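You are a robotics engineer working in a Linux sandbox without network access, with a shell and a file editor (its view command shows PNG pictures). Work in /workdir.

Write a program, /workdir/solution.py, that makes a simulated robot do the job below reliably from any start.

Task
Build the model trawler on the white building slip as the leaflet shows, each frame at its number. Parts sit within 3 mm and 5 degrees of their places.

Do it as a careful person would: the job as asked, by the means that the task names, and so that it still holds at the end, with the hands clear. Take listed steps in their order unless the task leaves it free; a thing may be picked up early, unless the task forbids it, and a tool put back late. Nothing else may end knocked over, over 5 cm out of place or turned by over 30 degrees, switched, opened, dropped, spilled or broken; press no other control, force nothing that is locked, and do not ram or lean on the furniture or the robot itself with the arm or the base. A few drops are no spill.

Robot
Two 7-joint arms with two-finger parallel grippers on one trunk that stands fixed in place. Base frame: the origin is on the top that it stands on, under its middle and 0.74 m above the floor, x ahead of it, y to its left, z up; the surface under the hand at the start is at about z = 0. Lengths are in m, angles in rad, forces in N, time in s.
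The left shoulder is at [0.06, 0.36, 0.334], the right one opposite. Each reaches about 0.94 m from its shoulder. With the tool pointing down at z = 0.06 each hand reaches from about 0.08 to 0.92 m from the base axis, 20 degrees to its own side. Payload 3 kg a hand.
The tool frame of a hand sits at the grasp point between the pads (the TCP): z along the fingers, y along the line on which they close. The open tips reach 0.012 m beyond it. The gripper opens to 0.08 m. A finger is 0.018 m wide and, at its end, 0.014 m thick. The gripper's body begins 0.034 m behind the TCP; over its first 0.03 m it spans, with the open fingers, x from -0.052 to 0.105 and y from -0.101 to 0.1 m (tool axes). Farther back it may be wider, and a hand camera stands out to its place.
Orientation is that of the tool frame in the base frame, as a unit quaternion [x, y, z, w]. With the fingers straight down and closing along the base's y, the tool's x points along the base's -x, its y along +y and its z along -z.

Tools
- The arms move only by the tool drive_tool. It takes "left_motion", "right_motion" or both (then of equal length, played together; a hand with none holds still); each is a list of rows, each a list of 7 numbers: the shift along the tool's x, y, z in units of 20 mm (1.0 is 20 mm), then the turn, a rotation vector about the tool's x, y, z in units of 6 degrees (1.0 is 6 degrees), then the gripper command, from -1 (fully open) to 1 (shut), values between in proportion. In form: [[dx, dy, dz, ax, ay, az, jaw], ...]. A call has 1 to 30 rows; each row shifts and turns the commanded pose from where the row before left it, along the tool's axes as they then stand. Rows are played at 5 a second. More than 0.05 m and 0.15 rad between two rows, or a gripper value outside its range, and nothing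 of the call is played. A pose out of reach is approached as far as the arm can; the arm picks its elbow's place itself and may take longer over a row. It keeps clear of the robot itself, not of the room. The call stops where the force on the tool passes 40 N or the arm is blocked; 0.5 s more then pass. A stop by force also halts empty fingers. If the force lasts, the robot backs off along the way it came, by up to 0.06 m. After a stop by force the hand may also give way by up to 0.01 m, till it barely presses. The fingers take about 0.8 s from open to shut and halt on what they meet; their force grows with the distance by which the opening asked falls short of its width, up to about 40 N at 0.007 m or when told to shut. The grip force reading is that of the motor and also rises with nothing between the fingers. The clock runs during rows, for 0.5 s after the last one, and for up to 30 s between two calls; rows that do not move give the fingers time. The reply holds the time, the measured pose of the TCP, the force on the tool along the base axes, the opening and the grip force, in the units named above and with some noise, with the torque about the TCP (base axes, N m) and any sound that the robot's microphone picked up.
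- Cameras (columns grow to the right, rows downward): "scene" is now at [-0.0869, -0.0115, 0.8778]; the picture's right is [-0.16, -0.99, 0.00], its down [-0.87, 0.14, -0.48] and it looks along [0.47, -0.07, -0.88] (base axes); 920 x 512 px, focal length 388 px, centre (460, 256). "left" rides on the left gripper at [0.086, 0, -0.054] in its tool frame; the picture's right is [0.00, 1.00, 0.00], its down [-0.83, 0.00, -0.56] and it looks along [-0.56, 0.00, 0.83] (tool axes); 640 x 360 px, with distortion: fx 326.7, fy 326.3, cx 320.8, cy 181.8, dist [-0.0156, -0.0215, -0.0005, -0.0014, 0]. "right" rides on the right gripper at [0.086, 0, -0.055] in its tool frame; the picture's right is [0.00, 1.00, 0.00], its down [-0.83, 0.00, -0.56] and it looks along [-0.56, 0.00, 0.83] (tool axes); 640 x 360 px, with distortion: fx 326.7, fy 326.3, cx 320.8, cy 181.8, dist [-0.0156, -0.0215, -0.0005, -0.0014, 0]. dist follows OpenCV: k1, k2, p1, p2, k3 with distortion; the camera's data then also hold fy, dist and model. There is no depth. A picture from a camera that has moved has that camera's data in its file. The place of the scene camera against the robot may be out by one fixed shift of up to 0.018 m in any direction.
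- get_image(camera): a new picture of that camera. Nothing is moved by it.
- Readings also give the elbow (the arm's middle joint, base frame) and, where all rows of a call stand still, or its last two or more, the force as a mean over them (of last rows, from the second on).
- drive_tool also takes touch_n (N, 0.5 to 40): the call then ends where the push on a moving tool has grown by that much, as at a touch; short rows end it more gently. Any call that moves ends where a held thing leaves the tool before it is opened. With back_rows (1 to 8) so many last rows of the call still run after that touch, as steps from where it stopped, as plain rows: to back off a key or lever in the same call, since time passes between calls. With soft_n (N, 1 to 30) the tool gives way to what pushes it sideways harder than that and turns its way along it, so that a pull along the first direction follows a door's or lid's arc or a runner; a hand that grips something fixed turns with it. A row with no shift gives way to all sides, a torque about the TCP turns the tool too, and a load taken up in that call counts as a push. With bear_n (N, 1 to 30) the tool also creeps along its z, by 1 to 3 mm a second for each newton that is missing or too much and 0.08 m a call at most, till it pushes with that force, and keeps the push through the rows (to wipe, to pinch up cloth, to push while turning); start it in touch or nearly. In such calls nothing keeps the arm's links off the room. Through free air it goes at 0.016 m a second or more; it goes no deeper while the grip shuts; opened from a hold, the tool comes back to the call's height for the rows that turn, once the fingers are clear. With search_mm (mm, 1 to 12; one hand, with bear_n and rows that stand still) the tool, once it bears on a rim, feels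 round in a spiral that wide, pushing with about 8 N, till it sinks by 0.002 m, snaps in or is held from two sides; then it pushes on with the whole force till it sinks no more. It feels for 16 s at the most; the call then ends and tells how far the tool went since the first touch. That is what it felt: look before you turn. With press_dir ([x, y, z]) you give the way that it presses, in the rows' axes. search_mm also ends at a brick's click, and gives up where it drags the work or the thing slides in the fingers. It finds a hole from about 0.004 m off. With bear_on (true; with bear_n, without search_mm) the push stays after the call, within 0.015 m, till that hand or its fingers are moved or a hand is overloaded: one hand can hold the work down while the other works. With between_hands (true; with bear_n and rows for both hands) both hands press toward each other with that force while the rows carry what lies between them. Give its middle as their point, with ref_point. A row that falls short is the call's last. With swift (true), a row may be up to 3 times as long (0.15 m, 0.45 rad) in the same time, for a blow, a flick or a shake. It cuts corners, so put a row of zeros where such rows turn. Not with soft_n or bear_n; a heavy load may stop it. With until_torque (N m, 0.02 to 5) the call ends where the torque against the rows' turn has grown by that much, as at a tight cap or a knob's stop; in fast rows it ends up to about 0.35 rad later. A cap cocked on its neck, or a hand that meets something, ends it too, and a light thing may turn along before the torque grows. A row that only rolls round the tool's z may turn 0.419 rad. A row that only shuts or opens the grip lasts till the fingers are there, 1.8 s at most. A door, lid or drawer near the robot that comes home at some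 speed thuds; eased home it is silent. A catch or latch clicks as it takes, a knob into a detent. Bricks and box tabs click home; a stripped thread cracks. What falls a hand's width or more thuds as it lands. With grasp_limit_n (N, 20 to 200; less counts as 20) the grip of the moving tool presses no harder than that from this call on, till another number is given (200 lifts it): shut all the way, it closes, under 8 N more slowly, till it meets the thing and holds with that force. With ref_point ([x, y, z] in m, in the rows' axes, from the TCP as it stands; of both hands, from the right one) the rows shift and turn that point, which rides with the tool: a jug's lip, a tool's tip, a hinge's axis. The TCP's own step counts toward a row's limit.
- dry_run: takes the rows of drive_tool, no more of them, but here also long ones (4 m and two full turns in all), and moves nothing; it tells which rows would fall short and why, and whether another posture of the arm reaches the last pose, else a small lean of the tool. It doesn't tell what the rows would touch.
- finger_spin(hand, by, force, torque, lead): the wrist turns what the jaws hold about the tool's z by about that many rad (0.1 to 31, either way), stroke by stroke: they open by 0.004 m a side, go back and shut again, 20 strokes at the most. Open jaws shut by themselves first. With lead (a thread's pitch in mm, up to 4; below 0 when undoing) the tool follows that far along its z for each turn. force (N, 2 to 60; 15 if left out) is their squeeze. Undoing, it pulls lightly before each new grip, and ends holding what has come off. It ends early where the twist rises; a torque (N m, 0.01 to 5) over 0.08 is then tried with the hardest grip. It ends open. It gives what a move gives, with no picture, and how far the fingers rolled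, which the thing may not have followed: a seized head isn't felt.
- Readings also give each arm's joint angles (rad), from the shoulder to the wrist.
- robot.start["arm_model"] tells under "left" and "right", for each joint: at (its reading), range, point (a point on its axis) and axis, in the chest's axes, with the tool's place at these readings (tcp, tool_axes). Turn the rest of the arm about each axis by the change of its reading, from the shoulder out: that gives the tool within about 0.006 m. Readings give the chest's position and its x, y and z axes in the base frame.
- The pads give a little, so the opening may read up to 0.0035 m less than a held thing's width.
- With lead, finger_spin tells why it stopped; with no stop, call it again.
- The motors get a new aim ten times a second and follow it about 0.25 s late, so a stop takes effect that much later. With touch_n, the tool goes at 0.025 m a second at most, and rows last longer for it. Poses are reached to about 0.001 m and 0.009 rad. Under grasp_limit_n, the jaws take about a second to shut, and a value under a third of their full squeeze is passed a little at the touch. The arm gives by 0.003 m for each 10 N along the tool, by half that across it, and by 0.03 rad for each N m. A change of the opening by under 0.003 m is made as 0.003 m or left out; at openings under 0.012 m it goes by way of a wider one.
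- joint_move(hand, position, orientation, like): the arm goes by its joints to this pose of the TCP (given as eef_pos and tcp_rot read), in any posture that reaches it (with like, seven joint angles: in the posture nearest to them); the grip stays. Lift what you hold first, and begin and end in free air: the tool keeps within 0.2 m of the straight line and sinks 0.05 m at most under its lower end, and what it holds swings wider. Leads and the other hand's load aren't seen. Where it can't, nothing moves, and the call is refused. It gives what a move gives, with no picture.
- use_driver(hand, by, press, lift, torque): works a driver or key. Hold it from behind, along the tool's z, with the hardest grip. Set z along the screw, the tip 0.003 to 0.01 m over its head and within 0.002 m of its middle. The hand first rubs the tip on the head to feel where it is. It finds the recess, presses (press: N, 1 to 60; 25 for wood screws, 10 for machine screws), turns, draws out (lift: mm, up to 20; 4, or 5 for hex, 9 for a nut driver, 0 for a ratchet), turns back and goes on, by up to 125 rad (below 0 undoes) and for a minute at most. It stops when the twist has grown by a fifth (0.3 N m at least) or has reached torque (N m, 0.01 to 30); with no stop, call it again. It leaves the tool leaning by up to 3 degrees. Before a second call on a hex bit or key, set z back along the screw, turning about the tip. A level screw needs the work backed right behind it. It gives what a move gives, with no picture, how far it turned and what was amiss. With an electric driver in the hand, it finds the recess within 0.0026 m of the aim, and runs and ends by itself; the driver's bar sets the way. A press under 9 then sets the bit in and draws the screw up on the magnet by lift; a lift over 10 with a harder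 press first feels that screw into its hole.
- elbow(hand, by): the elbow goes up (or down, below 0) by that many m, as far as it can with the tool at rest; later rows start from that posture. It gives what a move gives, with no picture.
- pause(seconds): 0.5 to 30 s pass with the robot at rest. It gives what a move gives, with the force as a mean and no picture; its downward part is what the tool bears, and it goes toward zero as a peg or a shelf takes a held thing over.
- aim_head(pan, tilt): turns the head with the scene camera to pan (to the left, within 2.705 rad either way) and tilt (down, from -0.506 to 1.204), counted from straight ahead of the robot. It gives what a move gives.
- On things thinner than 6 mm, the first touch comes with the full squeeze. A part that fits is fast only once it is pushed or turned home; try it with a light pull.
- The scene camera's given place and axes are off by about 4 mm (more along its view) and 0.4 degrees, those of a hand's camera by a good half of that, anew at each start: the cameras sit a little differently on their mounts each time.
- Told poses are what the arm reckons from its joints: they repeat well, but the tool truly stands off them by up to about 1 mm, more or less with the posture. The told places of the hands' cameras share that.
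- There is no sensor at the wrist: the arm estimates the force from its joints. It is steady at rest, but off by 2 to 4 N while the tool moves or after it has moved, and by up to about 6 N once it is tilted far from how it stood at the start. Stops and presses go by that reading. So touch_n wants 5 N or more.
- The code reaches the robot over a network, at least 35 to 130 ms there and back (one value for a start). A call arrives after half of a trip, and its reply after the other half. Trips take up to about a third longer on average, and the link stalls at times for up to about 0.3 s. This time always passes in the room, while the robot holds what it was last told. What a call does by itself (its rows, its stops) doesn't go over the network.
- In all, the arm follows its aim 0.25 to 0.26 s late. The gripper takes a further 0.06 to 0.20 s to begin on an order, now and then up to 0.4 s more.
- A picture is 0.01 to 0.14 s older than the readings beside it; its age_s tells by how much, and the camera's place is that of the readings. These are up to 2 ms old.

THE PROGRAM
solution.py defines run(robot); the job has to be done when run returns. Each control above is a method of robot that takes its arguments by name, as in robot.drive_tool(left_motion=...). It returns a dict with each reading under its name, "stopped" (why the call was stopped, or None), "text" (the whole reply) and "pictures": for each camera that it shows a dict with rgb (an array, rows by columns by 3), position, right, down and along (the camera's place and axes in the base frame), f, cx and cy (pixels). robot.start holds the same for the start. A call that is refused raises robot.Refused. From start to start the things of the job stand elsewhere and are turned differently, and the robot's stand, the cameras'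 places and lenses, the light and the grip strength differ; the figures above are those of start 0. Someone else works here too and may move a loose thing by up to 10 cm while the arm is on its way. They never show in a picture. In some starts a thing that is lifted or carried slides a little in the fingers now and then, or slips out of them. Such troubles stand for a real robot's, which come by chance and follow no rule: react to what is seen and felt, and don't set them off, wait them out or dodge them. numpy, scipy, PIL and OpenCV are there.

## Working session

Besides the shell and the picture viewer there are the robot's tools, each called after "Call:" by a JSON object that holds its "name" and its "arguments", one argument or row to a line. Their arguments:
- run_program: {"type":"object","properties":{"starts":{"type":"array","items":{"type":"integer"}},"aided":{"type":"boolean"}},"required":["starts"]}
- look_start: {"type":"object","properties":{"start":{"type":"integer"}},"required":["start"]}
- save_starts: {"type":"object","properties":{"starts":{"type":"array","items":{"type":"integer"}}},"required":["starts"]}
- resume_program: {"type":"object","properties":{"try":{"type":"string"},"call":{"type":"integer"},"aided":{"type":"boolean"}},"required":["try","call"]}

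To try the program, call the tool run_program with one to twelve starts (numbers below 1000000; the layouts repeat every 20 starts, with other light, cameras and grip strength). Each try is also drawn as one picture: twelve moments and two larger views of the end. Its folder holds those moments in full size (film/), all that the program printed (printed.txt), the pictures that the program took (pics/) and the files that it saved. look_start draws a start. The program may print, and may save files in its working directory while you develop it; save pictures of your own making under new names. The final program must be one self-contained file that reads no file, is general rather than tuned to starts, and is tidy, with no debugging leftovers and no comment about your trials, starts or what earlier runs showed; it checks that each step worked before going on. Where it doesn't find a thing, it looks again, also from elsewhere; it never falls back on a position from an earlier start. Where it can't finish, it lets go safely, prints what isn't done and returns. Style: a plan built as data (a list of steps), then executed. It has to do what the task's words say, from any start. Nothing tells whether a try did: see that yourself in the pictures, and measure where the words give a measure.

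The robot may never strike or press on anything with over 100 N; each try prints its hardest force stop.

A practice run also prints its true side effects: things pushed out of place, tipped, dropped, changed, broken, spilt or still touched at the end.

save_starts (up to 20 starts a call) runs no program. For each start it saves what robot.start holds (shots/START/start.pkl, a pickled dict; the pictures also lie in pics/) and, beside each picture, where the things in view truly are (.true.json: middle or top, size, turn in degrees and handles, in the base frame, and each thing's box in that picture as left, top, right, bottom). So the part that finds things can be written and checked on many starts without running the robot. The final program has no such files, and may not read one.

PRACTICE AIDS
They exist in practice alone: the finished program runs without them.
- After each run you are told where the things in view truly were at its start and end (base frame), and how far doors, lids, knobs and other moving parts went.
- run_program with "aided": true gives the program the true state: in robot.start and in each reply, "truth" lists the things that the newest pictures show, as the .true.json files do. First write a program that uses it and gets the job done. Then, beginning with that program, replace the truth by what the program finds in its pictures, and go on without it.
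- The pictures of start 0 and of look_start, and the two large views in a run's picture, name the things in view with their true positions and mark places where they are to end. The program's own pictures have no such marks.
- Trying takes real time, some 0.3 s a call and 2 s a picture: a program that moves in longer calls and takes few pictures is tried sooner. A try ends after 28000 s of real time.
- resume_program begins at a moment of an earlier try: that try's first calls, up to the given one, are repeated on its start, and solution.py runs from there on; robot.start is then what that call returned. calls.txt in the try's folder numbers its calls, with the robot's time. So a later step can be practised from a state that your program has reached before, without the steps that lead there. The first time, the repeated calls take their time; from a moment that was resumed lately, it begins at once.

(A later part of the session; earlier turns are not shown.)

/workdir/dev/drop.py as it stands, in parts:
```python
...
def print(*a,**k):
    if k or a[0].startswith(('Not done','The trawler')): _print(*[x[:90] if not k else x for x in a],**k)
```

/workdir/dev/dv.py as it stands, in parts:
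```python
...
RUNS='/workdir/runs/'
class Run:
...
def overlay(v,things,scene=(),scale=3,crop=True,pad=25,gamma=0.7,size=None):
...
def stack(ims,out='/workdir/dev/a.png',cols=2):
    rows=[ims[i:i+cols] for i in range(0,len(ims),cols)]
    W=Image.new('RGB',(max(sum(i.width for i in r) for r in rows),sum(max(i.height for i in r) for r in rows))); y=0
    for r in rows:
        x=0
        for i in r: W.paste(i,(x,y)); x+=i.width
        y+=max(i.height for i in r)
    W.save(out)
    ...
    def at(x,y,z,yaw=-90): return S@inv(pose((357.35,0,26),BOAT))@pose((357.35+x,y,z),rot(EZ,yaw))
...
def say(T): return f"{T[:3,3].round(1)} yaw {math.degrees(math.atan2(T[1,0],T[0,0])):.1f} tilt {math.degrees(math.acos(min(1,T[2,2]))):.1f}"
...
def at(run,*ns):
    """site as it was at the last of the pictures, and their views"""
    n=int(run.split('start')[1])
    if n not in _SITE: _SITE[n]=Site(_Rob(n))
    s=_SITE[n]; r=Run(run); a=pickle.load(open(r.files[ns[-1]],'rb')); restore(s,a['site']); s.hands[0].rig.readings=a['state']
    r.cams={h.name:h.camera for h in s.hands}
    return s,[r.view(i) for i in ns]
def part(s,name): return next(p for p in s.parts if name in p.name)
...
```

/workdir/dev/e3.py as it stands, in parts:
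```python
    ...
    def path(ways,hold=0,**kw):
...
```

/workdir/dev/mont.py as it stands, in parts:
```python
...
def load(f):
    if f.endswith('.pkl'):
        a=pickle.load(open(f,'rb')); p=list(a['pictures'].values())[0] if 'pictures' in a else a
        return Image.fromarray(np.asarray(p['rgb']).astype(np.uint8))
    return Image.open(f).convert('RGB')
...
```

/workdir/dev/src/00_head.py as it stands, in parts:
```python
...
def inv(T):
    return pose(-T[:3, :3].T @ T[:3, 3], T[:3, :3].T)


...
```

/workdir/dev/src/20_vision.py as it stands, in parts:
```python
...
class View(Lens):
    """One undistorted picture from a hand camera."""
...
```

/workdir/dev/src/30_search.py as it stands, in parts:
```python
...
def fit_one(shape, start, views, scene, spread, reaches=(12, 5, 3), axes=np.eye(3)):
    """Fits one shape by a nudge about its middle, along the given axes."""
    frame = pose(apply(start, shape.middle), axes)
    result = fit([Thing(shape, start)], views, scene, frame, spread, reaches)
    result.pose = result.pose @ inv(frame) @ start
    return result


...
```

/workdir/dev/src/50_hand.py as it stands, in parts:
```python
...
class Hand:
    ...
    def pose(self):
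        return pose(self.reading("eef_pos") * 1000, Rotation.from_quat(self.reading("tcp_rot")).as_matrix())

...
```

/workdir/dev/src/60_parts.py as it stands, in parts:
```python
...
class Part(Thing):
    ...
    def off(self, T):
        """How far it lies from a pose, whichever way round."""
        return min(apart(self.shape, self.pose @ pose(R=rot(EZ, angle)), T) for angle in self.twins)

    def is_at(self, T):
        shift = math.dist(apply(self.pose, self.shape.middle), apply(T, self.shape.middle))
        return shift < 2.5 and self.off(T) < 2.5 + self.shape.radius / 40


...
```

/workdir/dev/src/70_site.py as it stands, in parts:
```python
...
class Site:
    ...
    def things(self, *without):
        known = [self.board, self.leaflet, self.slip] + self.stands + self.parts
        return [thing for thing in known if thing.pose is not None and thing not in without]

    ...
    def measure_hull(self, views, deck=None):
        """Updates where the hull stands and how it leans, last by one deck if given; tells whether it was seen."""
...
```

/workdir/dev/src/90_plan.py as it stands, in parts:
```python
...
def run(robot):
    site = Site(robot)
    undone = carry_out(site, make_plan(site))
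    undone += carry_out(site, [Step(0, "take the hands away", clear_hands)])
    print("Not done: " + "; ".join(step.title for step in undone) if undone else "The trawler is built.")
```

Call:
{"name": "run_program", "arguments": {
  "starts": [1007,1006,1019,1011,1002,1018],
  "aided": true
}}

```text
start 1007: the program ran to its end; ended at 965 s after 581 calls; force stops 0; side effects: none; picture: runs/028_start1007/film.png
truly, at the start (base frame, m): plywood keel middle [0.269, 0.082, 0.044], turned -90.0 degrees; hull frame middle [0.357, 0.36, 0.042], turned 0.0 degrees; hull frame middle [0.297, -0.18, 0.038], turned 0.0 degrees; hull frame middle [0.477, 0.36, 0.036], turned 0.0 degrees; hull frame middle [0.417, -0.18, 0.036], turned 0.0 degrees; hull frame middle [0.297, 0.36, 0.036], turned 0.0 degrees; hull frame middle [0.357, -0.18, 0.036], turned 0.0 degrees; hull frame middle [0.417, 0.36, 0.037], turned 0.0 degrees; brown stringer middle [0.217, 0.225, 0.02], turned -90.0 degrees; brown stringer middle [0.217, -0.045, 0.02], turned -90.0 degrees; aft deck middle [0.475, 0.19, 0.031], turned -90.0 degrees; fore deck middle [0.475, -0.009, 0.02], turned -90.0 degrees; trawler wheelhouse middle [0.474, -0.275, 0.029], turned 158.0 degrees; trawler mast middle [0.487, -0.225, 0.055], turned -90.0 degrees; leaflet middle [0.642, 0.09, 0.133], turned -90.0 degrees; building slip middle [0.357, 0.1, 0.023], turned -90.0 degrees
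truly, at the end (base frame, m): plywood keel middle [0.356, 0.082, 0.06], turned -90.0 degrees; hull frame middle [0.356, 0.21, 0.068], turned -90.0 degrees; hull frame middle [0.356, 0.17, 0.064], turned 89.0 degrees; hull frame middle [0.356, 0.129, 0.062], turned -90.0 degrees; hull frame middle [0.356, 0.09, 0.062], turned 90.0 degrees; hull frame middle [0.356, 0.05, 0.062], turned -90.0 degrees; hull frame middle [0.356, 0.01, 0.062], turned -90.0 degrees; hull frame middle [0.356, -0.031, 0.063], turned 90.0 degrees; aft deck middle [0.355, 0.166, 0.107], turned -90.0 degrees; fore deck middle [0.355, 0.005, 0.095], turned -90.0 degrees; trawler wheelhouse middle [0.354, 0.148, 0.123], turned -90.0 degrees; trawler mast middle [0.355, -0.013, 0.134], turned -50.0 degrees
inspect the boat: the hull was leaning
inspect the boat: the hull was leaning
inspect the boat: the hull was leaning
inspect the boat: the hull was leaning
inspect the boat: the hull was leaning
inspect the boat: the hull was leaning
Not done: inspect the boat

start 1006: the program ran to its end; ended at 733 s after 447 calls; force stops 0; side effects: none; picture: runs/028_start1006/film.png
truly, at the start (base frame, m): plywood keel middle [0.269, 0.083, 0.044], turned -90.0 degrees; hull frame middle [0.357, 0.36, 0.042], turned 0.0 degrees; hull frame middle [0.297, -0.18, 0.038], turned 0.0 degrees; hull frame middle [0.477, 0.36, 0.036], turned 0.0 degrees; hull frame middle [0.417, -0.18, 0.036], turned 0.0 degrees; hull frame middle [0.297, 0.36, 0.036], turned 0.0 degrees; hull frame middle [0.357, -0.18, 0.036], turned 0.0 degrees; hull frame middle [0.417, 0.36, 0.037], turned 0.0 degrees; brown stringer middle [0.217, 0.225, 0.02], turned -90.0 degrees; brown stringer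 middle [0.217, -0.045, 0.02], turned -90.0 degrees; aft deck middle [0.475, 0.19, 0.031], turned -90.0 degrees; fore deck middle [0.475, -0.009, 0.02], turned -90.0 degrees; trawler wheelhouse middle [0.467, -0.308, 0.025], turned 140.0 degrees; trawler mast middle [0.487, -0.225, 0.055], turned -90.0 degrees; leaflet middle [0.642, 0.09, 0.133], turned -90.0 degrees
truly, at the end (base frame, m): plywood keel middle [0.357, 0.083, 0.06], turned -90.0 degrees; hull frame middle [0.357, 0.13, 0.062], turned -90.0 degrees; hull frame middle [0.357, 0.091, 0.062], turned 90.0 degrees; hull frame middle [0.357, 0.05, 0.062], turned -90.0 degrees; hull frame middle [0.358, 0.01, 0.062], turned 90.0 degrees; hull frame middle [0.358, -0.029, 0.063], turned 90.0 degrees; brown stringer middle [0.379, 0.11, 0.081], turned -90.0 degrees; brown stringer middle [0.336, 0.11, 0.081], turned -90.0 degrees; aft deck middle [0.357, 0.168, 0.107], turned -90.0 degrees; fore deck middle [0.357, 0.006, 0.096], turned -90.0 degrees; trawler wheelhouse middle [0.357, 0.15, 0.123], turned -90.0 degrees; trawler mast middle [0.357, -0.012, 0.134], turned 43.0 degrees
seat the frame 1: the frame 1 slipped out of the fingers
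seat the aft deck: the aft deck slipped out of the fingers
The trawler is built.

start 1019: the program ran to its end; ended at 768 s after 457 calls; force stops 0; side effects: none; picture: runs/028_start1019/film.png
truly, at the start (base frame, m): plywood keel middle [0.269, -0.117, 0.044], turned -90.0 degrees; hull frame middle [0.357, 0.16, 0.042], turned 0.0 degrees; hull frame middle [0.297, -0.38, 0.038], turned 0.0 degrees; hull frame middle [0.477, 0.16, 0.036], turned 0.0 degrees; hull frame middle [0.417, -0.38, 0.036], turned 0.0 degrees; hull frame middle [0.297, 0.16, 0.036], turned 0.0 degrees; hull frame middle [0.357, -0.38, 0.036], turned 0.0 degrees; hull frame middle [0.417, 0.16, 0.037], turned 0.0 degrees; brown stringer middle [0.217, 0.025, 0.02], turned -90.0 degrees; brown stringer middle [0.217, -0.245, 0.02], turned -90.0 degrees; aft deck middle [0.475, -0.01, 0.031], turned -90.0 degrees; fore deck middle [0.475, -0.209, 0.02], turned -90.0 degrees; trawler wheelhouse middle [0.405, -0.488, 0.029], turned 103.0 degrees; trawler mast middle [0.487, -0.425, 0.055], turned -90.0 degrees; leaflet middle [0.645, -0.146, 0.133], turned -89.0 degrees; building slip middle [0.357, -0.1, 0.023], turned -90.0 degrees
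truly, at the end (base frame, m): plywood keel middle [0.357, -0.118, 0.06], turned -90.0 degrees; hull frame middle [0.357, -0.07, 0.062], turned -90.0 degrees; hull frame middle [0.357, -0.11, 0.062], turned -90.0 degrees; hull frame middle [0.357, -0.15, 0.062], turned -90.0 degrees; hull frame middle [0.357, -0.19, 0.062], turned 90.0 degrees; aft deck middle [0.357, -0.033, 0.107], turned -90.0 degrees; fore deck middle [0.357, -0.195, 0.096], turned -90.0 degrees; trawler wheelhouse middle [0.357, -0.05, 0.123], turned -90.0 degrees; trawler mast middle [0.357, -0.214, 0.134], turned -54.0 degrees
seat the starboard stringer: the right hand did not arrive: stopped (right hand): the arm was blocked (hand on something outside); the commanded pose is now the measured one
seat the fore deck: the fore deck slipped out of the fingers
The trawler is built.

start 1011: the program ran to its end; ended at 873 s after 519 calls; force stops 0; side effects: none; picture: runs/028_start1011/film.png
truly, at the start (base frame, m): plywood keel middle [0.269, 0.082, 0.044], turned -90.0 degrees; hull frame middle [0.357, 0.36, 0.042], turned 0.0 degrees; hull frame middle [0.297, -0.18, 0.038], turned 0.0 degrees; hull frame middle [0.477, 0.36, 0.036], turned 0.0 degrees; hull frame middle [0.417, -0.18, 0.036], turned 0.0 degrees; hull frame middle [0.297, 0.36, 0.036], turned 0.0 degrees; hull frame middle [0.357, -0.18, 0.036], turned 0.0 degrees; hull frame middle [0.417, 0.36, 0.037], turned 0.0 degrees; brown stringer middle [0.217, 0.225, 0.02], turned -90.0 degrees; brown stringer middle [0.217, -0.045, 0.02], turned -90.0 degrees; aft deck middle [0.475, 0.19, 0.031], turned -90.0 degrees; fore deck middle [0.475, -0.009, 0.02], turned -90.0 degrees; trawler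 wheelhouse middle [0.51, -0.305, 0.025], turned -107.0 degrees; trawler mast middle [0.487, -0.225, 0.055], turned -90.0 degrees; leaflet middle [0.649, 0.097, 0.133], turned -90.0 degrees; building slip middle [0.357, 0.1, 0.023], turned -90.0 degrees
truly, at the end (base frame, m): plywood keel middle [0.357, 0.082, 0.06], turned -90.0 degrees; hull frame middle [0.356, 0.089, 0.062], turned -90.0 degrees; hull frame middle [0.356, 0.05, 0.062], turned -90.0 degrees; hull frame middle [0.356, 0.01, 0.062], turned 90.0 degrees; aft deck middle [0.357, 0.166, 0.107], turned -90.0 degrees; fore deck middle [0.357, 0.005, 0.096], turned -90.0 degrees; trawler wheelhouse middle [0.357, 0.149, 0.123], turned -90.0 degrees; trawler mast middle [0.357, -0.014, 0.134], turned 62.0 degrees
seat the aft deck: the left hand did not arrive: stopped (left hand): the arm was blocked; the commanded pose is now the measured one
seat the aft deck: the slip is not where it was
seat the aft deck: the right hand did not arrive: it fell short
The trawler is built.

start 1002: the program ran to its end; ended at 651 s after 406 calls; force stops 0; side effects: none; picture: runs/028_start1002/film.png
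truly, at the start (base frame, m): plywood keel middle [0.269, 0.082, 0.044], turned -90.0 degrees; hull frame middle [0.357, 0.36, 0.042], turned 0.0 degrees; hull frame middle [0.297, -0.18, 0.038], turned 0.0 degrees; hull frame middle [0.477, 0.36, 0.036], turned 0.0 degrees; hull frame middle [0.417, -0.18, 0.036], turned 0.0 degrees; hull frame middle [0.297, 0.36, 0.036], turned 0.0 degrees; hull frame middle [0.357, -0.18, 0.036], turned 0.0 degrees; hull frame middle [0.417, 0.36, 0.037], turned 0.0 degrees; brown stringer middle [0.217, 0.225, 0.02], turned -90.0 degrees; brown stringer middle [0.217, -0.045, 0.02], turned -90.0 degrees; aft deck middle [0.475, 0.19, 0.031], turned -90.0 degrees; fore deck middle [0.475, -0.009, 0.02], turned -90.0 degrees; trawler wheelhouse middle [0.519, -0.308, 0.025], turned 71.0 degrees; trawler mast middle [0.487, -0.225, 0.055], turned -90.0 degrees; leaflet middle [0.642, 0.09, 0.133], turned -90.0 degrees
truly, at the end (base frame, m): plywood keel middle [0.357, 0.082, 0.06], turned -90.0 degrees; hull frame middle [0.357, 0.21, 0.068], turned -90.0 degrees; hull frame middle [0.357, 0.17, 0.064], turned 90.0 degrees; hull frame middle [0.357, 0.13, 0.062], turned -90.0 degrees; hull frame middle [0.357, 0.09, 0.062], turned -90.0 degrees; hull frame middle [0.357, 0.05, 0.062], turned 90.0 degrees; aft deck middle [0.357, 0.167, 0.107], turned -90.0 degrees; fore deck middle [0.357, 0.005, 0.096], turned -90.0 degrees; trawler wheelhouse middle [0.357, 0.149, 0.123], turned -89.0 degrees; trawler mast middle [0.358, -0.014, 0.134], turned -50.0 degrees
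The trawler is built.

start 1018: the program ran to its end; ended at 651 s after 392 calls; force stops 0; side effects: none; picture: runs/028_start1018/film.png
truly, at the start (base frame, m): plywood keel middle [0.269, -0.018, 0.044], turned -90.0 degrees; hull frame middle [0.357, 0.26, 0.042], turned 0.0 degrees; hull frame middle [0.297, -0.28, 0.038], turned 0.0 degrees; hull frame middle [0.477, 0.26, 0.036], turned 0.0 degrees; hull frame middle [0.417, -0.28, 0.036], turned 0.0 degrees; hull frame middle [0.297, 0.26, 0.036], turned 0.0 degrees; hull frame middle [0.357, -0.28, 0.036], turned 0.0 degrees; hull frame middle [0.417, 0.26, 0.037], turned 0.0 degrees; brown stringer middle [0.217, 0.125, 0.02], turned -90.0 degrees; brown stringer middle [0.217, -0.145, 0.02], turned -90.0 degrees; aft deck middle [0.475, 0.09, 0.031], turned -90.0 degrees; fore deck middle [0.475, -0.109, 0.02], turned -90.0 degrees; trawler wheelhouse middle [0.536, -0.257, 0.029], turned 93.0 degrees; trawler mast middle [0.487, -0.325, 0.055], turned -90.0 degrees; leaflet middle [0.642, -0.01, 0.133], turned -90.0 degrees; building slip middle [0.357, 0.0, 0.023], turned -90.0 degrees
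truly, at the end (base frame, m): plywood keel middle [0.357, -0.018, 0.06], turned -90.0 degrees; hull frame middle [0.357, 0.109, 0.068], turned -90.0 degrees; hull frame middle [0.357, 0.069, 0.064], turned 90.0 degrees; hull frame middle [0.357, 0.03, 0.062], turned 90.0 degrees; hull frame middle [0.357, -0.01, 0.062], turned 90.0 degrees; hull frame middle [0.357, -0.051, 0.062], turned -90.0 degrees; hull frame middle [0.356, -0.091, 0.062], turned -90.0 degrees; hull frame middle [0.357, -0.13, 0.063], turned -90.0 degrees; brown stringer middle [0.377, 0.009, 0.081], turned -90.0 degrees; aft deck middle [0.356, 0.067, 0.107], turned -90.0 degrees; fore deck middle [0.356, -0.095, 0.096], turned -90.0 degrees; trawler wheelhouse middle [0.356, 0.049, 0.123], turned -90.0 degrees; trawler mast middle [0.356, -0.114, 0.134], turned -89.0 degrees
seat the aft deck: the aft deck is not where it was
The trawler is built.
```

```bash
cd /workdir/dev && python3 lg.py 028 | cut -c1-420; grep -n "STEP inspect_boat" ../runs/028_start1007/log.txt | head -3
```

```text
== 028_start1002
#331 wheelhouse: R SUSP54(0.30>0.34 [-0.9 -0.2 0.5] 1.32deg) >>inspect_load MEAST56(0.33>0.52 [-0.7 0.4 -0.7] 3.09deg) T1 
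#404 clear_hands: t=651
== 028_start1006
#55 frame 1: R !!#70/16 the frame 1 slipped out of the fingers 
#280 starboard stringer: R hull?49(0.43, 0.92) 
#306 aft deck: R !!#322/52 the aft deck slipped out of the fingers 
#322 aft deck: R T5 T6 T-0 
#444 clear_hands: t=733
== 028_start1007
#102 frame 3: L SUSP23(0.57>0.72 [0.0 0.7 -1.7] -2.66deg) >>inspect_load MEAST25(0.48>0.70 [-0.2 0.6 -1.6] -2.43deg) T0 
#324 fore deck: R T6 T7 hull?57(0.47, 0.81) 
#350 wheelhouse: R SUSP59(0.40>0.58 [0.3 1.7 0.3] -4.13deg) >>inspect_load MEAST61(0.44>0.56 [0.4 1.1 1.1] -2.96deg) T2 
#382 mast: R hull?68(0.42, 0.65) 
#409 inspect_boat: >>right_hull !!#439/71 the hull was leaning 
#439 inspect_boat: >>right_hull !!#467/74 the hull was leaning 
#467 inspect_boat: >>right_hull !!#495/77 the hull was leaning 
#495 inspect_boat: >>right_hull !!#523/80 the hull was leaning 
#523 inspect_boat: >>right_hull !!#551/83 the hull was leaning 
#551 inspect_boat: >>right_hull !!#579/86 the hull was leaning 
#579 clear_hands: t=965
== 028_start1011
#172 frame 6: R T24 S. T24 S. 
#284 aft deck: R hull?48(0.0, 0.0) >>inspect_load !!#305/48 FORCESTOP in next call joint_move stops so far: 1 stopped (left hand): the arm was blocked; the commanded pose is now the measured one !!#306/48 the left hand did not arrive: stopped (left hand): the arm was blocked; the commanded pose is now the measured one 
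#306 aft deck: >>set_down T39 R hull?54(0.0, 0.0) >>inspect_load MEAST56(0.55>0.61 [0.4 0.1 0.6] -0.59deg) hull?57(0.0, 0.0) !!#351/57 the slip is not where it was 
#351 aft deck: >>set_down T8 L hull?63(0.0, 0.0) >>inspect_load !!#393/63 the right hand did not arrive: it fell short 
#393 aft deck: >>set_down T5 hull?65(0.45, 0.88) L 
#516 clear_hands: t=873
== 028_start1018
#29 keel: R T7 S. seated?15(0.43, 0.98, '[-0.1 -0.5 -0.4 0.9 0.2 0.0]') 
#271 aft deck: R !!#274/47 the aft deck is not where it was 
#332 wheelhouse: R T7 T0 
#391 clear_hands: t=651
== 028_start1019
#241 starboard stringer: L SUSP43(0.84>0.91 [-0.6 -0.1 -3.4] 3.68deg) >>inspect_load !!#256/43 FORCESTOP in next call joint_move stops so far: 1 stopped (right hand): the arm was blocked (hand on something outside); the commanded pose is now the measured one !!#257/43 the right hand did not arrive: stopped (right hand): the arm was blocked (hand on something outside); the commanded pose is now the measured one 
#257 starboard stringer: >>set_down T4 L PLAN_PUT=no >>hand_over MEAST50(0.75>0.74 [-0.3 -1.8 -0.2] 0.12deg) T0 
#345 fore deck: R !!#357/58 the fore deck slipped out of the fingers 
#357 fore deck: hull?60(0.45, 0.84) L T2 
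#392 wheelhouse: R T7 T6 T-0 
#456 clear_hands: t=768
687:#409 t715 === STEP inspect_boat
721:#439 t758 === STEP inspect_boat
753:#467 t798 === STEP inspect_boat
```

```bash
cd /workdir/dev && tr -s ' ' < ../runs/028_start1007/log.txt | awk '{c=substr($1,2)+0} c>=382&&c<=470' | sed 's/\[ /[/g; s/ \]/]/g' | grep -v " j [lr] " | cut -c1-190
```

```text
#382 t671 SNAP 63 right seat TRUE wheelhouse d[-2. -2.7 0.4] yaw -90.0 tilt 1 TRUE keel d[0.1 -0.3 0.7] yaw -90.0 tilt 1
#382 t671 FIT slip s0.00 m0.00 n0 d [0. 0. 0. 0. 0. 0.] [356.9 100.4 25.8] yaw -90.0 tilt 0.1
#382 t671 FIT hull s0.55 m0.59 n700 d [-0.05 0.2 -0. 0.91 -0.01 0.04] [357.1 100.5 25.8] yaw -90.0 tilt 0.8
#382 t671 FIT aft deck s0.67 m0.67 n274 d [-0.22 -0.01 0.08 -0.01 0.02 -0.07] [357.1 100.7 25.9] yaw -90.1 tilt 0.8
#382 t671 FIT wheelhouse s0.76 m0.93 n150 d [-0.25 -1.16 0.27 0.61 0.53 0.2] [355.6 150.3 123.] yaw 0.2 tilt 0.8
#382 t671 IS_SEATED True
#382 t671 === STEP mast
#384 t673 SNAP 64 right check_board TRUE mast d[-0.1 0.1 -1.] yaw -90.0 tilt 0 TRUE keel d[0.4 -0.2 0.6] yaw -90.0 tilt 1
#386 t676 SNAP 65 right check_board TRUE mast d[-0.1 0.1 -1.] yaw -90.0 tilt 0 TRUE keel d[0.4 -0.2 0.6] yaw -90.0 tilt 1
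#386 t676 FIT hull s0.60 m0.82 n1400 d [-0.1 0.25 0. -0. -0. 0.02] [357.2 100.5 25.8] yaw -90.0 tilt 0.1
#386 t676 FIT hull s0.67 m0.83 n1400 d [-0.23 0.36 -0.01 0. 0. 0.13] [357.3 100.6 25.8] yaw -89.9 tilt 0.1
#386 t676 FIT hull s0.63 m0.89 n1132 d [-0.03 0.06 0. 0. 0. -0.01] [356.9 90.2 10.1] yaw -89.9 tilt 0.1
#386 t676 FIT hull s0.62 m0.88 n1143 d [-0.17 0.46 0. 0. 0. -0.2] [357.3 90.3 10.1] yaw -90.1 tilt 0.1
#386 t676 FIT slip s0.80 m0.95 n324 d [0.17 0.51 0.05 0. 0. 0.01] [357.4 100.2 25.8] yaw -90.0 tilt 0.1
#386 t676 FIT hull s0.58 m0.74 n1400 d [-0.1 -0.1 0.16 -0.02 -0.04 0.01] [357.3 100.3 26.] yaw -90.0 tilt 0.8
#386 t676 PLAN mast [487.1 -224.9 72.5] yaw -100.2 tilt 0.1 right at [0. 0. 8.] x [0.87 0.5 0.] z [0. 0. -1.] w 9 cost 1.20 open 35.0
#388 t685 grip (np.float64(35.0),) 35.2 0.0 F [-1.1 1.8 -0.5]
#389 t685 SNAP 66 right reach_for TRUE mast d[-0.1 0.1 -1.] yaw -90.0 tilt 0 TRUE keel d[0.1 0.1 0.5] yaw -90.0 tilt 1
#389 t685 FIT mast s0.73 m0.91 n134 d [0.16 -0.32 0.02 -0. -0.04 -0.21] [487.3 -225.4 56.] yaw -0.2 tilt 0.0
#390 t689 dT r [487.3 -225.2 80.5] err [-0.3 -0.4 0.1] [0.1 0.1 0.1] F [0. -0.2 1.4] w35.2 
#391 t690 grip (np.float64(31.5),) 31.2 0.0 F [0.1 -0.1 1.5]
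#392 t692 grip (np.float64(28.0),) 28.2 0.0 F [0.1 -0.2 1.5]
#393 t693 grip (np.float64(24.5),) 24.2 0.0 F [0.1 -0.1 1.5]
#394 t694 grip (np.float64(21.0),) 21.1 0.0 F [0.1 -0.2 1.6]
#395 t696 grip (np.float64(17.5),) 17.3 0.2 F [0.1 -0.1 1.6]
#396 t697 grip (np.float64(14.0),) 14.2 0.0 F [0. -0.1 1.5]
#397 t698 grip (np.float64(10.5),) 10.2 0.0 F [0.1 -0.1 1.5]
#398 t700 grip (np.float64(7.0),) 7.7 30.2 F [0. -0.1 1.5]
#399 t701 grip (np.float64(3.5),) 7.7 29.8 F [0.1 -0.1 1.5]
#400 t701 grip (0,) 7.7 30.0 F [0.1 -0.1 1.5]
#401 t704 d r [487.3 -225.2 145.9] err [-0. -0.2 0.6] [0.1 0.1 0.1] F [-0.5 2.5 0.1] w7.7 
#401 t704 PLAN_PUT 49.0
#403 t706 SNAP 67 right seat TRUE mast d[-0.7 0.6 -1.1] yaw -50.0 tilt 1 TRUE keel d[0.1 0.1 0.5] yaw -90.0 tilt 1
#403 t706 LOAD 1 s0.53 m0.93 n98 merit 0.51 off 0.6 d [-0.05 0.45 0.12] [0.15 -0.09 -0.]
#403 t706 LOAD 1 s0.45 m0.90 n103 merit 0.43 off 2.3 d [0.61 0.08 -0.74] [0.06 2.02 -0.]
#403 t706 SITS_AS_GRIPPED True
#403 t706 FIT slip s0.65 m0.93 n201 d [0.12 0.65 0.03 0. 0.02 0.01] [357.6 100.3 25.8] yaw -90.0 tilt 0.1
#403 t706 FIT hull s0.52 m0.64 n700 d [-0.08 0.2 0.28 0.34 -0.03 0.02] [357.8 100.4 26.1] yaw -90.0 tilt 1.1
#403 t706 FIT fore deck s0.67 m0.85 n435 d [-0.64 0.15 -0.08 -0. -0.01 0.13] [357.9 101. 26.] yaw -89.9 tilt 1.1
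#404 t709 dT r [355.3 -12.7 180.8] err [0.4 -0.2 -0.] [-0. 0.2 -0.] F [-0.5 0.6 -0.2] w7.7 
#405 t711 dT r [355.8 -12.7 158.3] err [0.2 0.2 0.8] [-0. 0.2 -0.] F [-1.3 1.7 1.7] w7.7 
#405 t711 INSERT True
#405 t711 >> let_go
#406 t712 d r [358.6 -12.5 160.1] err [-0.1 -0.2 0.3] [0.2 0.1 -0.] F [-1.3 2. 0.] w7.7 
#407 t713 grip (np.float64(49.0),) 48.6 0.0 F [-1.4 2. 0.1]
#408 t715 d r [358.6 -12.5 195.1] err [0.1 -0. 0.2] [0.2 0.1 -0.] F [-0.4 0.3 -0.9] w48.6 
#409 t715 SNAP 68 right seat TRUE mast d[-2.3 0.4 -1.6] yaw -50.0 tilt 1 TRUE keel d[-1. -0.5 0.5] yaw -90.0 tilt 1
#409 t715 FIT slip s0.73 m0.94 n201 d [-0. 0.61 0.04 0. 0.02 0.] [357.5 100.4 25.8] yaw -90.0 tilt 0.1
#409 t715 FIT hull s0.42 m0.65 n700 d [-0.08 0.11 0.29 1.18 -0.03 0.02] [357.7 100.5 26.1] yaw -90.0 tilt 1.1
#409 t715 FIT fore deck s0.62 m0.83 n430 d [-0.46 0.05 -0.1 0. 0. 0.17] [357.7 100.9 26.] yaw -89.9 tilt 1.1
#409 t715 FIT mast s0.62 m0.95 n136 d [0.4 0.65 -1.16 -0.27 -0.22 0.5] [356.3 -11.9 134.4] yaw 0.5 tilt 0.3
#409 t715 IS_SEATED True
#409 t715 === STEP inspect_boat
#412 t720 grip (80.0,) 79.5 0.1 F [-2.5 1.1 -0.5]
#413 t720 SNAP 69 right inspect_boat 
#415 t723 SNAP 70 right inspect_boat 
#417 t726 SNAP 71 right inspect_boat 
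#417 t726 FIT slip s0.91 m0.91 n495 d [-0.37 0.2 0.06 0. 0.01 0.04] [357.1 100.8 25.9] yaw -90.0 tilt 0.1
#417 t726 FIT hull s0.55 m0.57 n2100 d [-0.01 -0.04 -0.05 -0.18 0. 0.02] [357.1 100.8 25.8] yaw -90.0 tilt 0.9
#417 t726 >> right_hull
#419 t730 grip (np.float64(80.0),) 79.5 0.1 F [-0.9 0.7 1.2]
#420 t733 dT r [355.3 151.6 134.8] err [-0.2 0.1 -0.3] [-0.1 -0.1 -0.1] F [-0.2 2.8 0.8] w79.5 
#421 t734 grip (np.float64(76.5),) 76.6 0.1 F [-0.2 2.8 0.8]
#422 t736 grip (np.float64(73.0),) 72.6 0.1 F [-0.2 2.7 0.8]
#423 t737 grip (np.float64(69.5),) 69.6 0.0 F [-0.2 2.8 0.9]
#424 t738 grip (np.float64(66.0),) 65.6 0.0 F [-0.1 2.8 0.9]
#425 t740 grip (np.float64(62.5),) 62.6 0.1 F [0.4 2.8 0.6]
#426 t741 grip (np.float64(59.0),) 58.6 0.0 F [0.4 2.8 0.6]
#427 t742 grip (np.float64(55.5),) 55.7 0.0 F [0.4 2.8 0.6]
#428 t744 grip (np.float64(52.0),) 51.5 0.1 F [0.4 2.7 0.6]
#429 t745 grip (np.float64(48.5),) 48.6 0.1 F [0.4 2.8 0.6]
#430 t746 grip (np.float64(45.0),) 44.6 0.0 F [0.4 2.8 0.7]
#431 t748 grip (np.float64(41.5),) 41.6 0.0 F [0.4 2.8 0.6]
#432 t749 grip (np.float64(38.0),) 39.0 16.8 F [0.4 2.7 0.7]
#433 t751 grip (np.float64(34.5),) 39.0 25.1 F [0.3 2.8 0.7]
#434 t752 grip (np.float64(31.0),) 38.7 41.7 F [0.4 2.7 0.7]
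#435 t753 grip (np.float64(27.5),) 38.7 41.5 F [0.3 2.7 0.6]
#436 t754 d r [357.2 151.6 134.8] err [-0.6 -0.4 -0.4] [-0.1 0. -0.2] F [-1.6 1.1 -0.8] w38.7 
#438 t756 grip (44, np.float64(80.0)) 79.7 0.0 F [-0.6 0.7 -0.8]
#439 t758 d r [357.2 151.6 174.8] err [-0.3 -0.2 0.2] [-0.1 0. -0.2] F [-0.8 0.1 -1.1] w79.7 
#439 t758 !!TROUBLE the hull was leaning
#439 t758 === STEP inspect_boat
#441 t760 SNAP 72 right inspect_boat 
#443 t762 SNAP 73 right inspect_boat 
#445 t767 SNAP 74 right inspect_boat 
#445 t767 FIT slip s0.94 m0.80 n518 d [-0.37 0.24 0.02 0. 0.02 0.01] [357.2 100.8 25.8] yaw -90.0 tilt 0.1
#445 t767 FIT hull s0.55 m0.58 n2014 d [-0.03 0.03 -0.06 0.99 -0.01 0.03] [357.2 100.8 25.8] yaw -90.0 tilt 0.9
#445 t767 >> right_hull
#447 t772 grip (np.float64(80.0),) 79.7 0.0 F [-0.5 2.5 -0.2]
#448 t774 dT r [355.5 151.6 134.7] err [-0.4 0.2 -0.] [-0.2 0.1 0.2] F [-0.6 -0.1 1.] w79.7 
#449 t776 grip (np.float64(76.5),) 76.6 0.0 F [-0.6 -0.1 1.1]
#450 t777 grip (np.float64(73.0),) 72.6 0.0 F [-0.7 -0.1 1.]
#451 t778 grip (np.float64(69.5),) 69.8 0.1 F [-0.6 -0.2 1.]
#452 t780 grip (np.float64(66.0),) 65.8 0.0 F [-0.6 -0.1 1.1]
#453 t781 grip (np.float64(62.5),) 62.7 0.1 F [-0.6 -0.1 1.]
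#454 t782 grip (np.float64(59.0),) 58.7 0.0 F [-0.7 -0.1 1.1]
#455 t784 grip (np.float64(55.5),) 55.7 0.1 F [-0.6 -0.1 1.1]
#456 t785 grip (np.float64(52.0),) 51.7 0.0 F [-0.7 -0.1 1.1]
#457 t787 grip (np.float64(48.5),) 48.6 0.0 F [-0.6 -0.1 1.]
#458 t788 grip (np.float64(45.0),) 44.6 0.1 F [-0.7 -0.1 1.1]
#459 t789 grip (np.float64(41.5),) 41.8 0.0 F [-1. 0.7 1.9]
#460 t790 grip (np.float64(38.0),) 39.0 20.5 F [-0.9 0.7 1.9]
#461 t791 grip (np.float64(34.5),) 39.0 20.7 F [-0.9 0.7 2.]
#462 t792 grip (np.float64(31.0),) 38.7 41.6 F [-0.9 0.7 2.]
#463 t793 grip (np.float64(27.5),) 38.7 41.8 F [-0.9 0.6 2.]
#464 t794 d r [357.4 151.6 134.8] err [-0.8 -0.6 -0.3] [0.1 -0.2 0.2] F [-0.6 1.5 1.4] w38.7 
#466 t797 grip (44, np.float64(80.0)) 79.7 0.1 F [-0.5 1.1 0.9]
#467 t798 d r [357.4 151.6 174.8] err [-0.6 -0.2 -0.2] [0.1 -0.2 0.2] F [-0.2 2.4 -1.] w79.7 
#467 t798 !!TROUBLE the hull was leaning
#467 t798 === STEP inspect_boat
#469 t800 SNAP 75 right inspect_boat 
```

```bash
cd /workdir/dev && tr -s ' ' < ../runs/028_start1011/log.txt | awk '{c=substr($1,2)+0} c>=298&&c<=308' | sed 's/\[ /[/g; s/ \]/]/g' | cut -c1-220; grep -A0 "^ *30[3-6][ :.]" ../runs/028_start1011/calls.txt | cut -c1-400; echo;  tr -s ' ' < ../runs/028_start1019/log.txt | awk '{c=substr($1,2)+0} c>=252&&c<=259' | sed 's/\[ /[/g; s/ \]/]/g' | cut -c1-220; grep "^ *25[4-7][ :.]" ../runs/028_start1019/calls.txt | cut -c1-400
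```

```text
#298 t520 grip (np.float64(7.0),) 14.8 42.6 F [-0.3 -0.3 1.2]
#299 t520 grip (np.float64(3.5),) 14.8 41.7 F [-0.7 -0.6 1.9]
#300 t523 d r [474.5 215.3 138.5] err [0.4 0. -0.8] [-0.1 0.2 -0.1] F [-2.2 0.4 -0.5] w14.8 
#300 t523 PLAN_PUT 56.0
#301 t524 j r [474.3 215.1 177.3] err [0.3 0.3 0.4] [0.1 -0. -0.1] F [-2. 0.2 0.7] w14.8 
#302 t526 j r [415. 203.5 197.3] err [-0.4 0.3 0.] [0. 0.4 -0.2] F [-0.5 1.5 2.] w14.8 
#303 t527 j r [355.8 191.9 217.3] err [-0.5 -0.4 -0.2] [-0.1 0.1 -0.2] F [0.1 0.7 -0.3] w14.8 
#304 t528 j r [355.8 191.9 177.3] err [0.6 0.3 0.4] [0.1 0.1 -0.2] F [-0.8 -0.4 2.3] w14.8 
#305 t528 SNAP 48 right seat TRUE aft deck d[0.5 0. -0.5] yaw -90.0 tilt 1 TRUE keel d[-0.6 -0.4 0.2] yaw -90.0 tilt 0
#305 t528 LOAD 1 s0.67 m0.94 n700 merit 0.64 off 0.7 d [-0.21 -0.1 0.51] [0.04 0.16 -0.09]
#305 t528 LOAD 1 s0.67 m0.94 n700 merit 0.64 off 0.6 d [-0.21 -0.13 0.51] [-0.02 0.04 -0.07]
#305 t528 SITS_AS_GRIPPED True
#305 t528 FIT slip s0.88 m0.97 n12 d [0.58 -0.83 -0.08 0. -0.03 0.12] [356.3 99.6 26.1] yaw -89.9 tilt 0.1
#305 t528 FIT hull s0.00 m0.00 n0 d [0. 0. 0. 0. 0. 0.] [357.1 100.2 26.2] yaw -90.1 tilt 0.5
#305 t528 >> inspect_load
#305 t528 !!TROUBLE FORCESTOP in next call joint_move stops so far: 1 stopped (left hand): the arm was blocked; the commanded pose is now the measured one
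#306 t531 j l [457.8 206.8 270.1] err [-21.6 78.6 228.3] [14.3 -9.7 38.1] F [0.1 0.4 -0.8] w80.1 the arm was blocked; the commanded pose is now th
#306 t531 !!TROUBLE the left hand did not arrive: stopped (left hand): the arm was blocked; the commanded pose is now the measured one
#306 t531 === STEP aft deck
#306 t531 >> set_down
#307 t534 j l [330. 350. 638.9] err [-0.5 0. 0.1] [0.1 -0.1 -0.] F [0.3 1. -1.3] w80.1 
#308 t535 j r [356.7 192.1 217.4] err [0.1 -0. -0.1] [-0.1 0.1 -0.] F [-1.3 0. 0.1] w14.8 
303 526.7 s joint_move
304 527.6 s joint_move
305 527.7 s get_image
306 530.8 s joint_move

#252 t442 grip (np.float64(6.5),) 7.0 0.1 F [0.4 0.7 -0.4]
#253 t443 grip (0,) 4.2 39.0 F [0.4 0.9 -0.4]
#254 t445 d l [216.9 24.1 88.1] err [-0.7 0.6 -0.3] [0. -0. -0.2] F [0.4 0.2 -0.2] w5.0 
#254 t445 PLAN_PUT 8.5
#255 t447 j l [336.9 -90.5 126.1] err [0.4 -0.2 -0.] [0. 0. -0.2] F [-0.7 2.5 -1.5] w4.2 
#256 t447 SNAP 43 left seat TRUE starboard stringer d[-0.2 0.6 -0.1] yaw -90.0 tilt 1 TRUE keel d[-0.7 -0.2 0.1] yaw -90.0 tilt 0
#256 t447 LOAD 1 s0.85 m0.98 n157 merit 0.84 off 1.3 d [-0.35 0.05 0.33] [-0. 0.36 -0.26]
#256 t447 LOAD 1 s0.92 m0.98 n158 merit 0.91 off 10.2 d [-0.57 -0.05 -3.41] [0.01 3.68 -0.11]
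#256 t447 SITS_AS_GRIPPED False
#256 t447 >> inspect_load
#256 t447 !!TROUBLE FORCESTOP in next call joint_move stops so far: 1 stopped (right hand): the arm was blocked (hand on something outside); the commanded pose is now the measured one
#257 t450 j r [472.7 -168.9 254.] err [-40. -102.8 251.8] [-13.6 -8.4 -30.] F [1.8 0.8 -0.7] w28.0 : the arm was blocked (hand on something outside);
#257 t450 !!TROUBLE the right hand did not arrive: stopped (right hand): the arm was blocked (hand on something outside); the commanded pose is now the measured one
#257 t450 === STEP starboard stringer
#257 t450 >> set_down
#258 t454 j r [330.2 -350.1 639.2] err [1.2 0.7 -0.7] [0. 0. 0.3] F [0.3 1.1 0.] w28.0 
#259 t456 j l [377.2 65.5 146.7] err [-0.3 0.3 -0.] [0.2 -0.1 0.2] F [-0.1 1.2 -0.5] w4.2 
254 445.3 s drive_tool
255 447.1 s joint_move
256 447.2 s get_image
257 450.3 s joint_move
```

```bash
cd /workdir/dev && export OMP_NUM_THREADS=1 OPENBLAS_NUM_THREADS=1 && cat ../runs/027_start1007/pics/005_left.json; echo; ls ../runs/027_start1007/pics/*.png | sed 's/.*\///; s/.png//' | tr '\n' ' ' | sed 's/_left/l/g; s/_right/r/g'; cat >> dv.py <<'EOF'
def pview(run,call,s,opening=80):
    """a view from an unaided run's pics folder; s: a site restored from a dev run of the same start"""
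    f=glob.glob(f'{RUNS}{run}/pics/{call:03d}_*.png')[0]; h=next(h for h in s.hands if h.name in os.path.basename(f))
    p=json.load(open(f[:-4]+'.json')); p['rgb']=np.array(Image.open(f).convert('RGB'))
    st=pickle.load(open(f"/workdir/shots/{int(run.split('start')[1])%20}/start.pkl",'rb'))
    told=lambda q:pose(np.array(q['position'])*1000,Rotation.from_matrix(np.array([q[k] for k in('right','down','along')],float).T).as_matrix())
    H=pose(np.array(st[h.name+'_eef_pos'])*1000,Rotation.from_quat(st[h.name+'_tcp_rot']).as_matrix())
    v=View(p,h.camera,told(p)@inv(inv(H)@told(st['pictures'][h.name])),opening); v.name=os.path.basename(f)[:-4]; return v
EOF
```

```text
{"position": [0.2703, 0.0005, 0.3576], "right": [-0.001, 1.0, 0.0], "down": [0.9382, 0.001, 0.346], "along": [0.346, 0.0004, -0.9383], "f": 326.7, "cx": 320.8, "cy": 181.8, "fy": 326.3, "dist": [-0.0156, -0.0215, -0.0005, -0.0014, 0], "model": "radial", "age_s": 0.13}
000l 000r 000_scene 005l 007l 010l 012l 014l 017l 019l 026r 028r 031r 033r 036r 038r 042r 057r 064r 069r 084r 094r 102l 116l 123l 126l 140l 147l 152r 165r 175r 178r 193r 203r 207r 221r 231r 236l 248l 252r 253l 256l 263l 266l 268l 271l 284l 290l 293l 296l 301r 314r 320r 323r 325r 332l 348l 354l 357l 370l 372l 374l 376l 379l 384l 386l 388l 390l 393l 406l 412l 417r 434r 438l 439r 443r 449r 452r 454r 457r 471r 478r 482r 484r 486r 488r 490r 492r 495r 510r 516r 520r 522r 524r 527r 529r 531r 534r 548r 555r 558r 560r 562r 564r 566r 568r 571r 586r 594r 598r 600r 602r 604r 606r 608r 612r 626r 632r 636r 638r 640r 642r 644r 646r 650r 664r 670r 674r 676r 678r 680r 682r 684r 688r 702r 709r 713r 715r 717r 719r 721r 723r 727r 741r 747r 751r 753r 755r 757r 759r 761r 764r 779r 785r 789r 791r 793r 795r 797r 799r 802r 817r 824r 828r 830r 832r 834r 836r 838r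 841r 856r 863r 867r 869r 871r 873r 875r 877r 880r 894r 902r 906r 908r 
```

```bash
cd /workdir/dev && export OMP_NUM_THREADS=1 OPENBLAS_NUM_THREADS=1 && cat > m1.py <<'EOF'
exec(open('dv.py').read())
s,_=at('028_start1007',69); m=part(s,'mast'); R='027_start1007'
ims=[]
for calls in ((482,),(484,486),(488,490),(520,),(522,524),(558,),(560,562),(598,),(600,602),(906,908)):
    vs=[pview(R,c,s) for c in calls]
    s.measure_hull(vs,m.onto); s.measure_hull(vs,m.onto)
    seen=fit_one(m.shape,m.pose,vs,s.things(m),(1.5,1.5,1.5,2,2,2))
    print(calls,'lean %.1f'%s.lean,say(s.hull),'| s%.2f m%.2f n%d'%(seen.support,seen.match,seen.points),seen.change,m.is_at(seen.pose),round(m.off(seen.pose),1))
    if len(ims)<8: ims+=[overlay(v,[m],s.things(m),size=(300,300)) for v in vs]
stack(ims,cols=4)
EOF
python3 m1.py
```

```text
(482,) lean -3.8 [357.6 100.2  25.8] yaw -90.2 tilt 3.9 | s0.64 m0.95 n112 [ 2.9  -0.03  0.08 -0.03  4.58  0.18] False 6.4
(484, 486) lean -4.1 [356.9 100.2  25.7] yaw -90.1 tilt 4.2 | s0.67 m0.95 n323 [ 1.89  0.24 -0.91  0.04  4.57  0.11] False 5.5
(488, 490) lean -4.3 [356.9 100.8  25.7] yaw -90.2 tilt 4.4 | s0.75 m0.96 n115 [1.03 0.41 1.14 0.01 4.25 0.13] False 4.3
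(520,) lean -3.5 [357.2 101.   25.7] yaw -90.2 tilt 3.6 | s0.70 m0.95 n123 [1.94 0.87 0.76 0.13 4.47 0.06] False 5.4
(522, 524) lean -3.9 [357.1 100.6  25.7] yaw -90.2 tilt 3.9 | s0.78 m0.94 n277 [ 1.99  0.2  -0.87 -0.03  4.34 -0.11] False 5.5
(558,) lean -3.4 [357.5 101.4  25.6] yaw -90.2 tilt 3.5 | s0.74 m0.95 n122 [1.51 0.67 1.37 0.47 4.41 0.09] False 4.9
(560, 562) lean -4.2 [356.7 100.9  25.9] yaw -90.2 tilt 4.3 | s0.69 m0.96 n315 [ 1.65  0.21 -0.81  0.29  4.24  0.18] False 5.0
(598,) lean -3.4 [357.1 101.   25.7] yaw -90.1 tilt 3.5 | s0.72 m0.94 n121 [2.28 0.81 1.   0.36 4.69 0.1 ] False 5.8
(600, 602) lean -3.8 [357.  100.6  25.6] yaw -90.3 tilt 3.9 | s0.78 m0.94 n258 [ 2.24  0.1  -0.73  0.52  4.74 -0.08] False 6.0
(906, 908) lean -3.9 [356.8 100.2  25.7] yaw -90.0 tilt 4.0 | s0.66 m0.96 n228 [ 1.62  0.31 -0.58 -0.59  3.54  0.09] False 4.5
```

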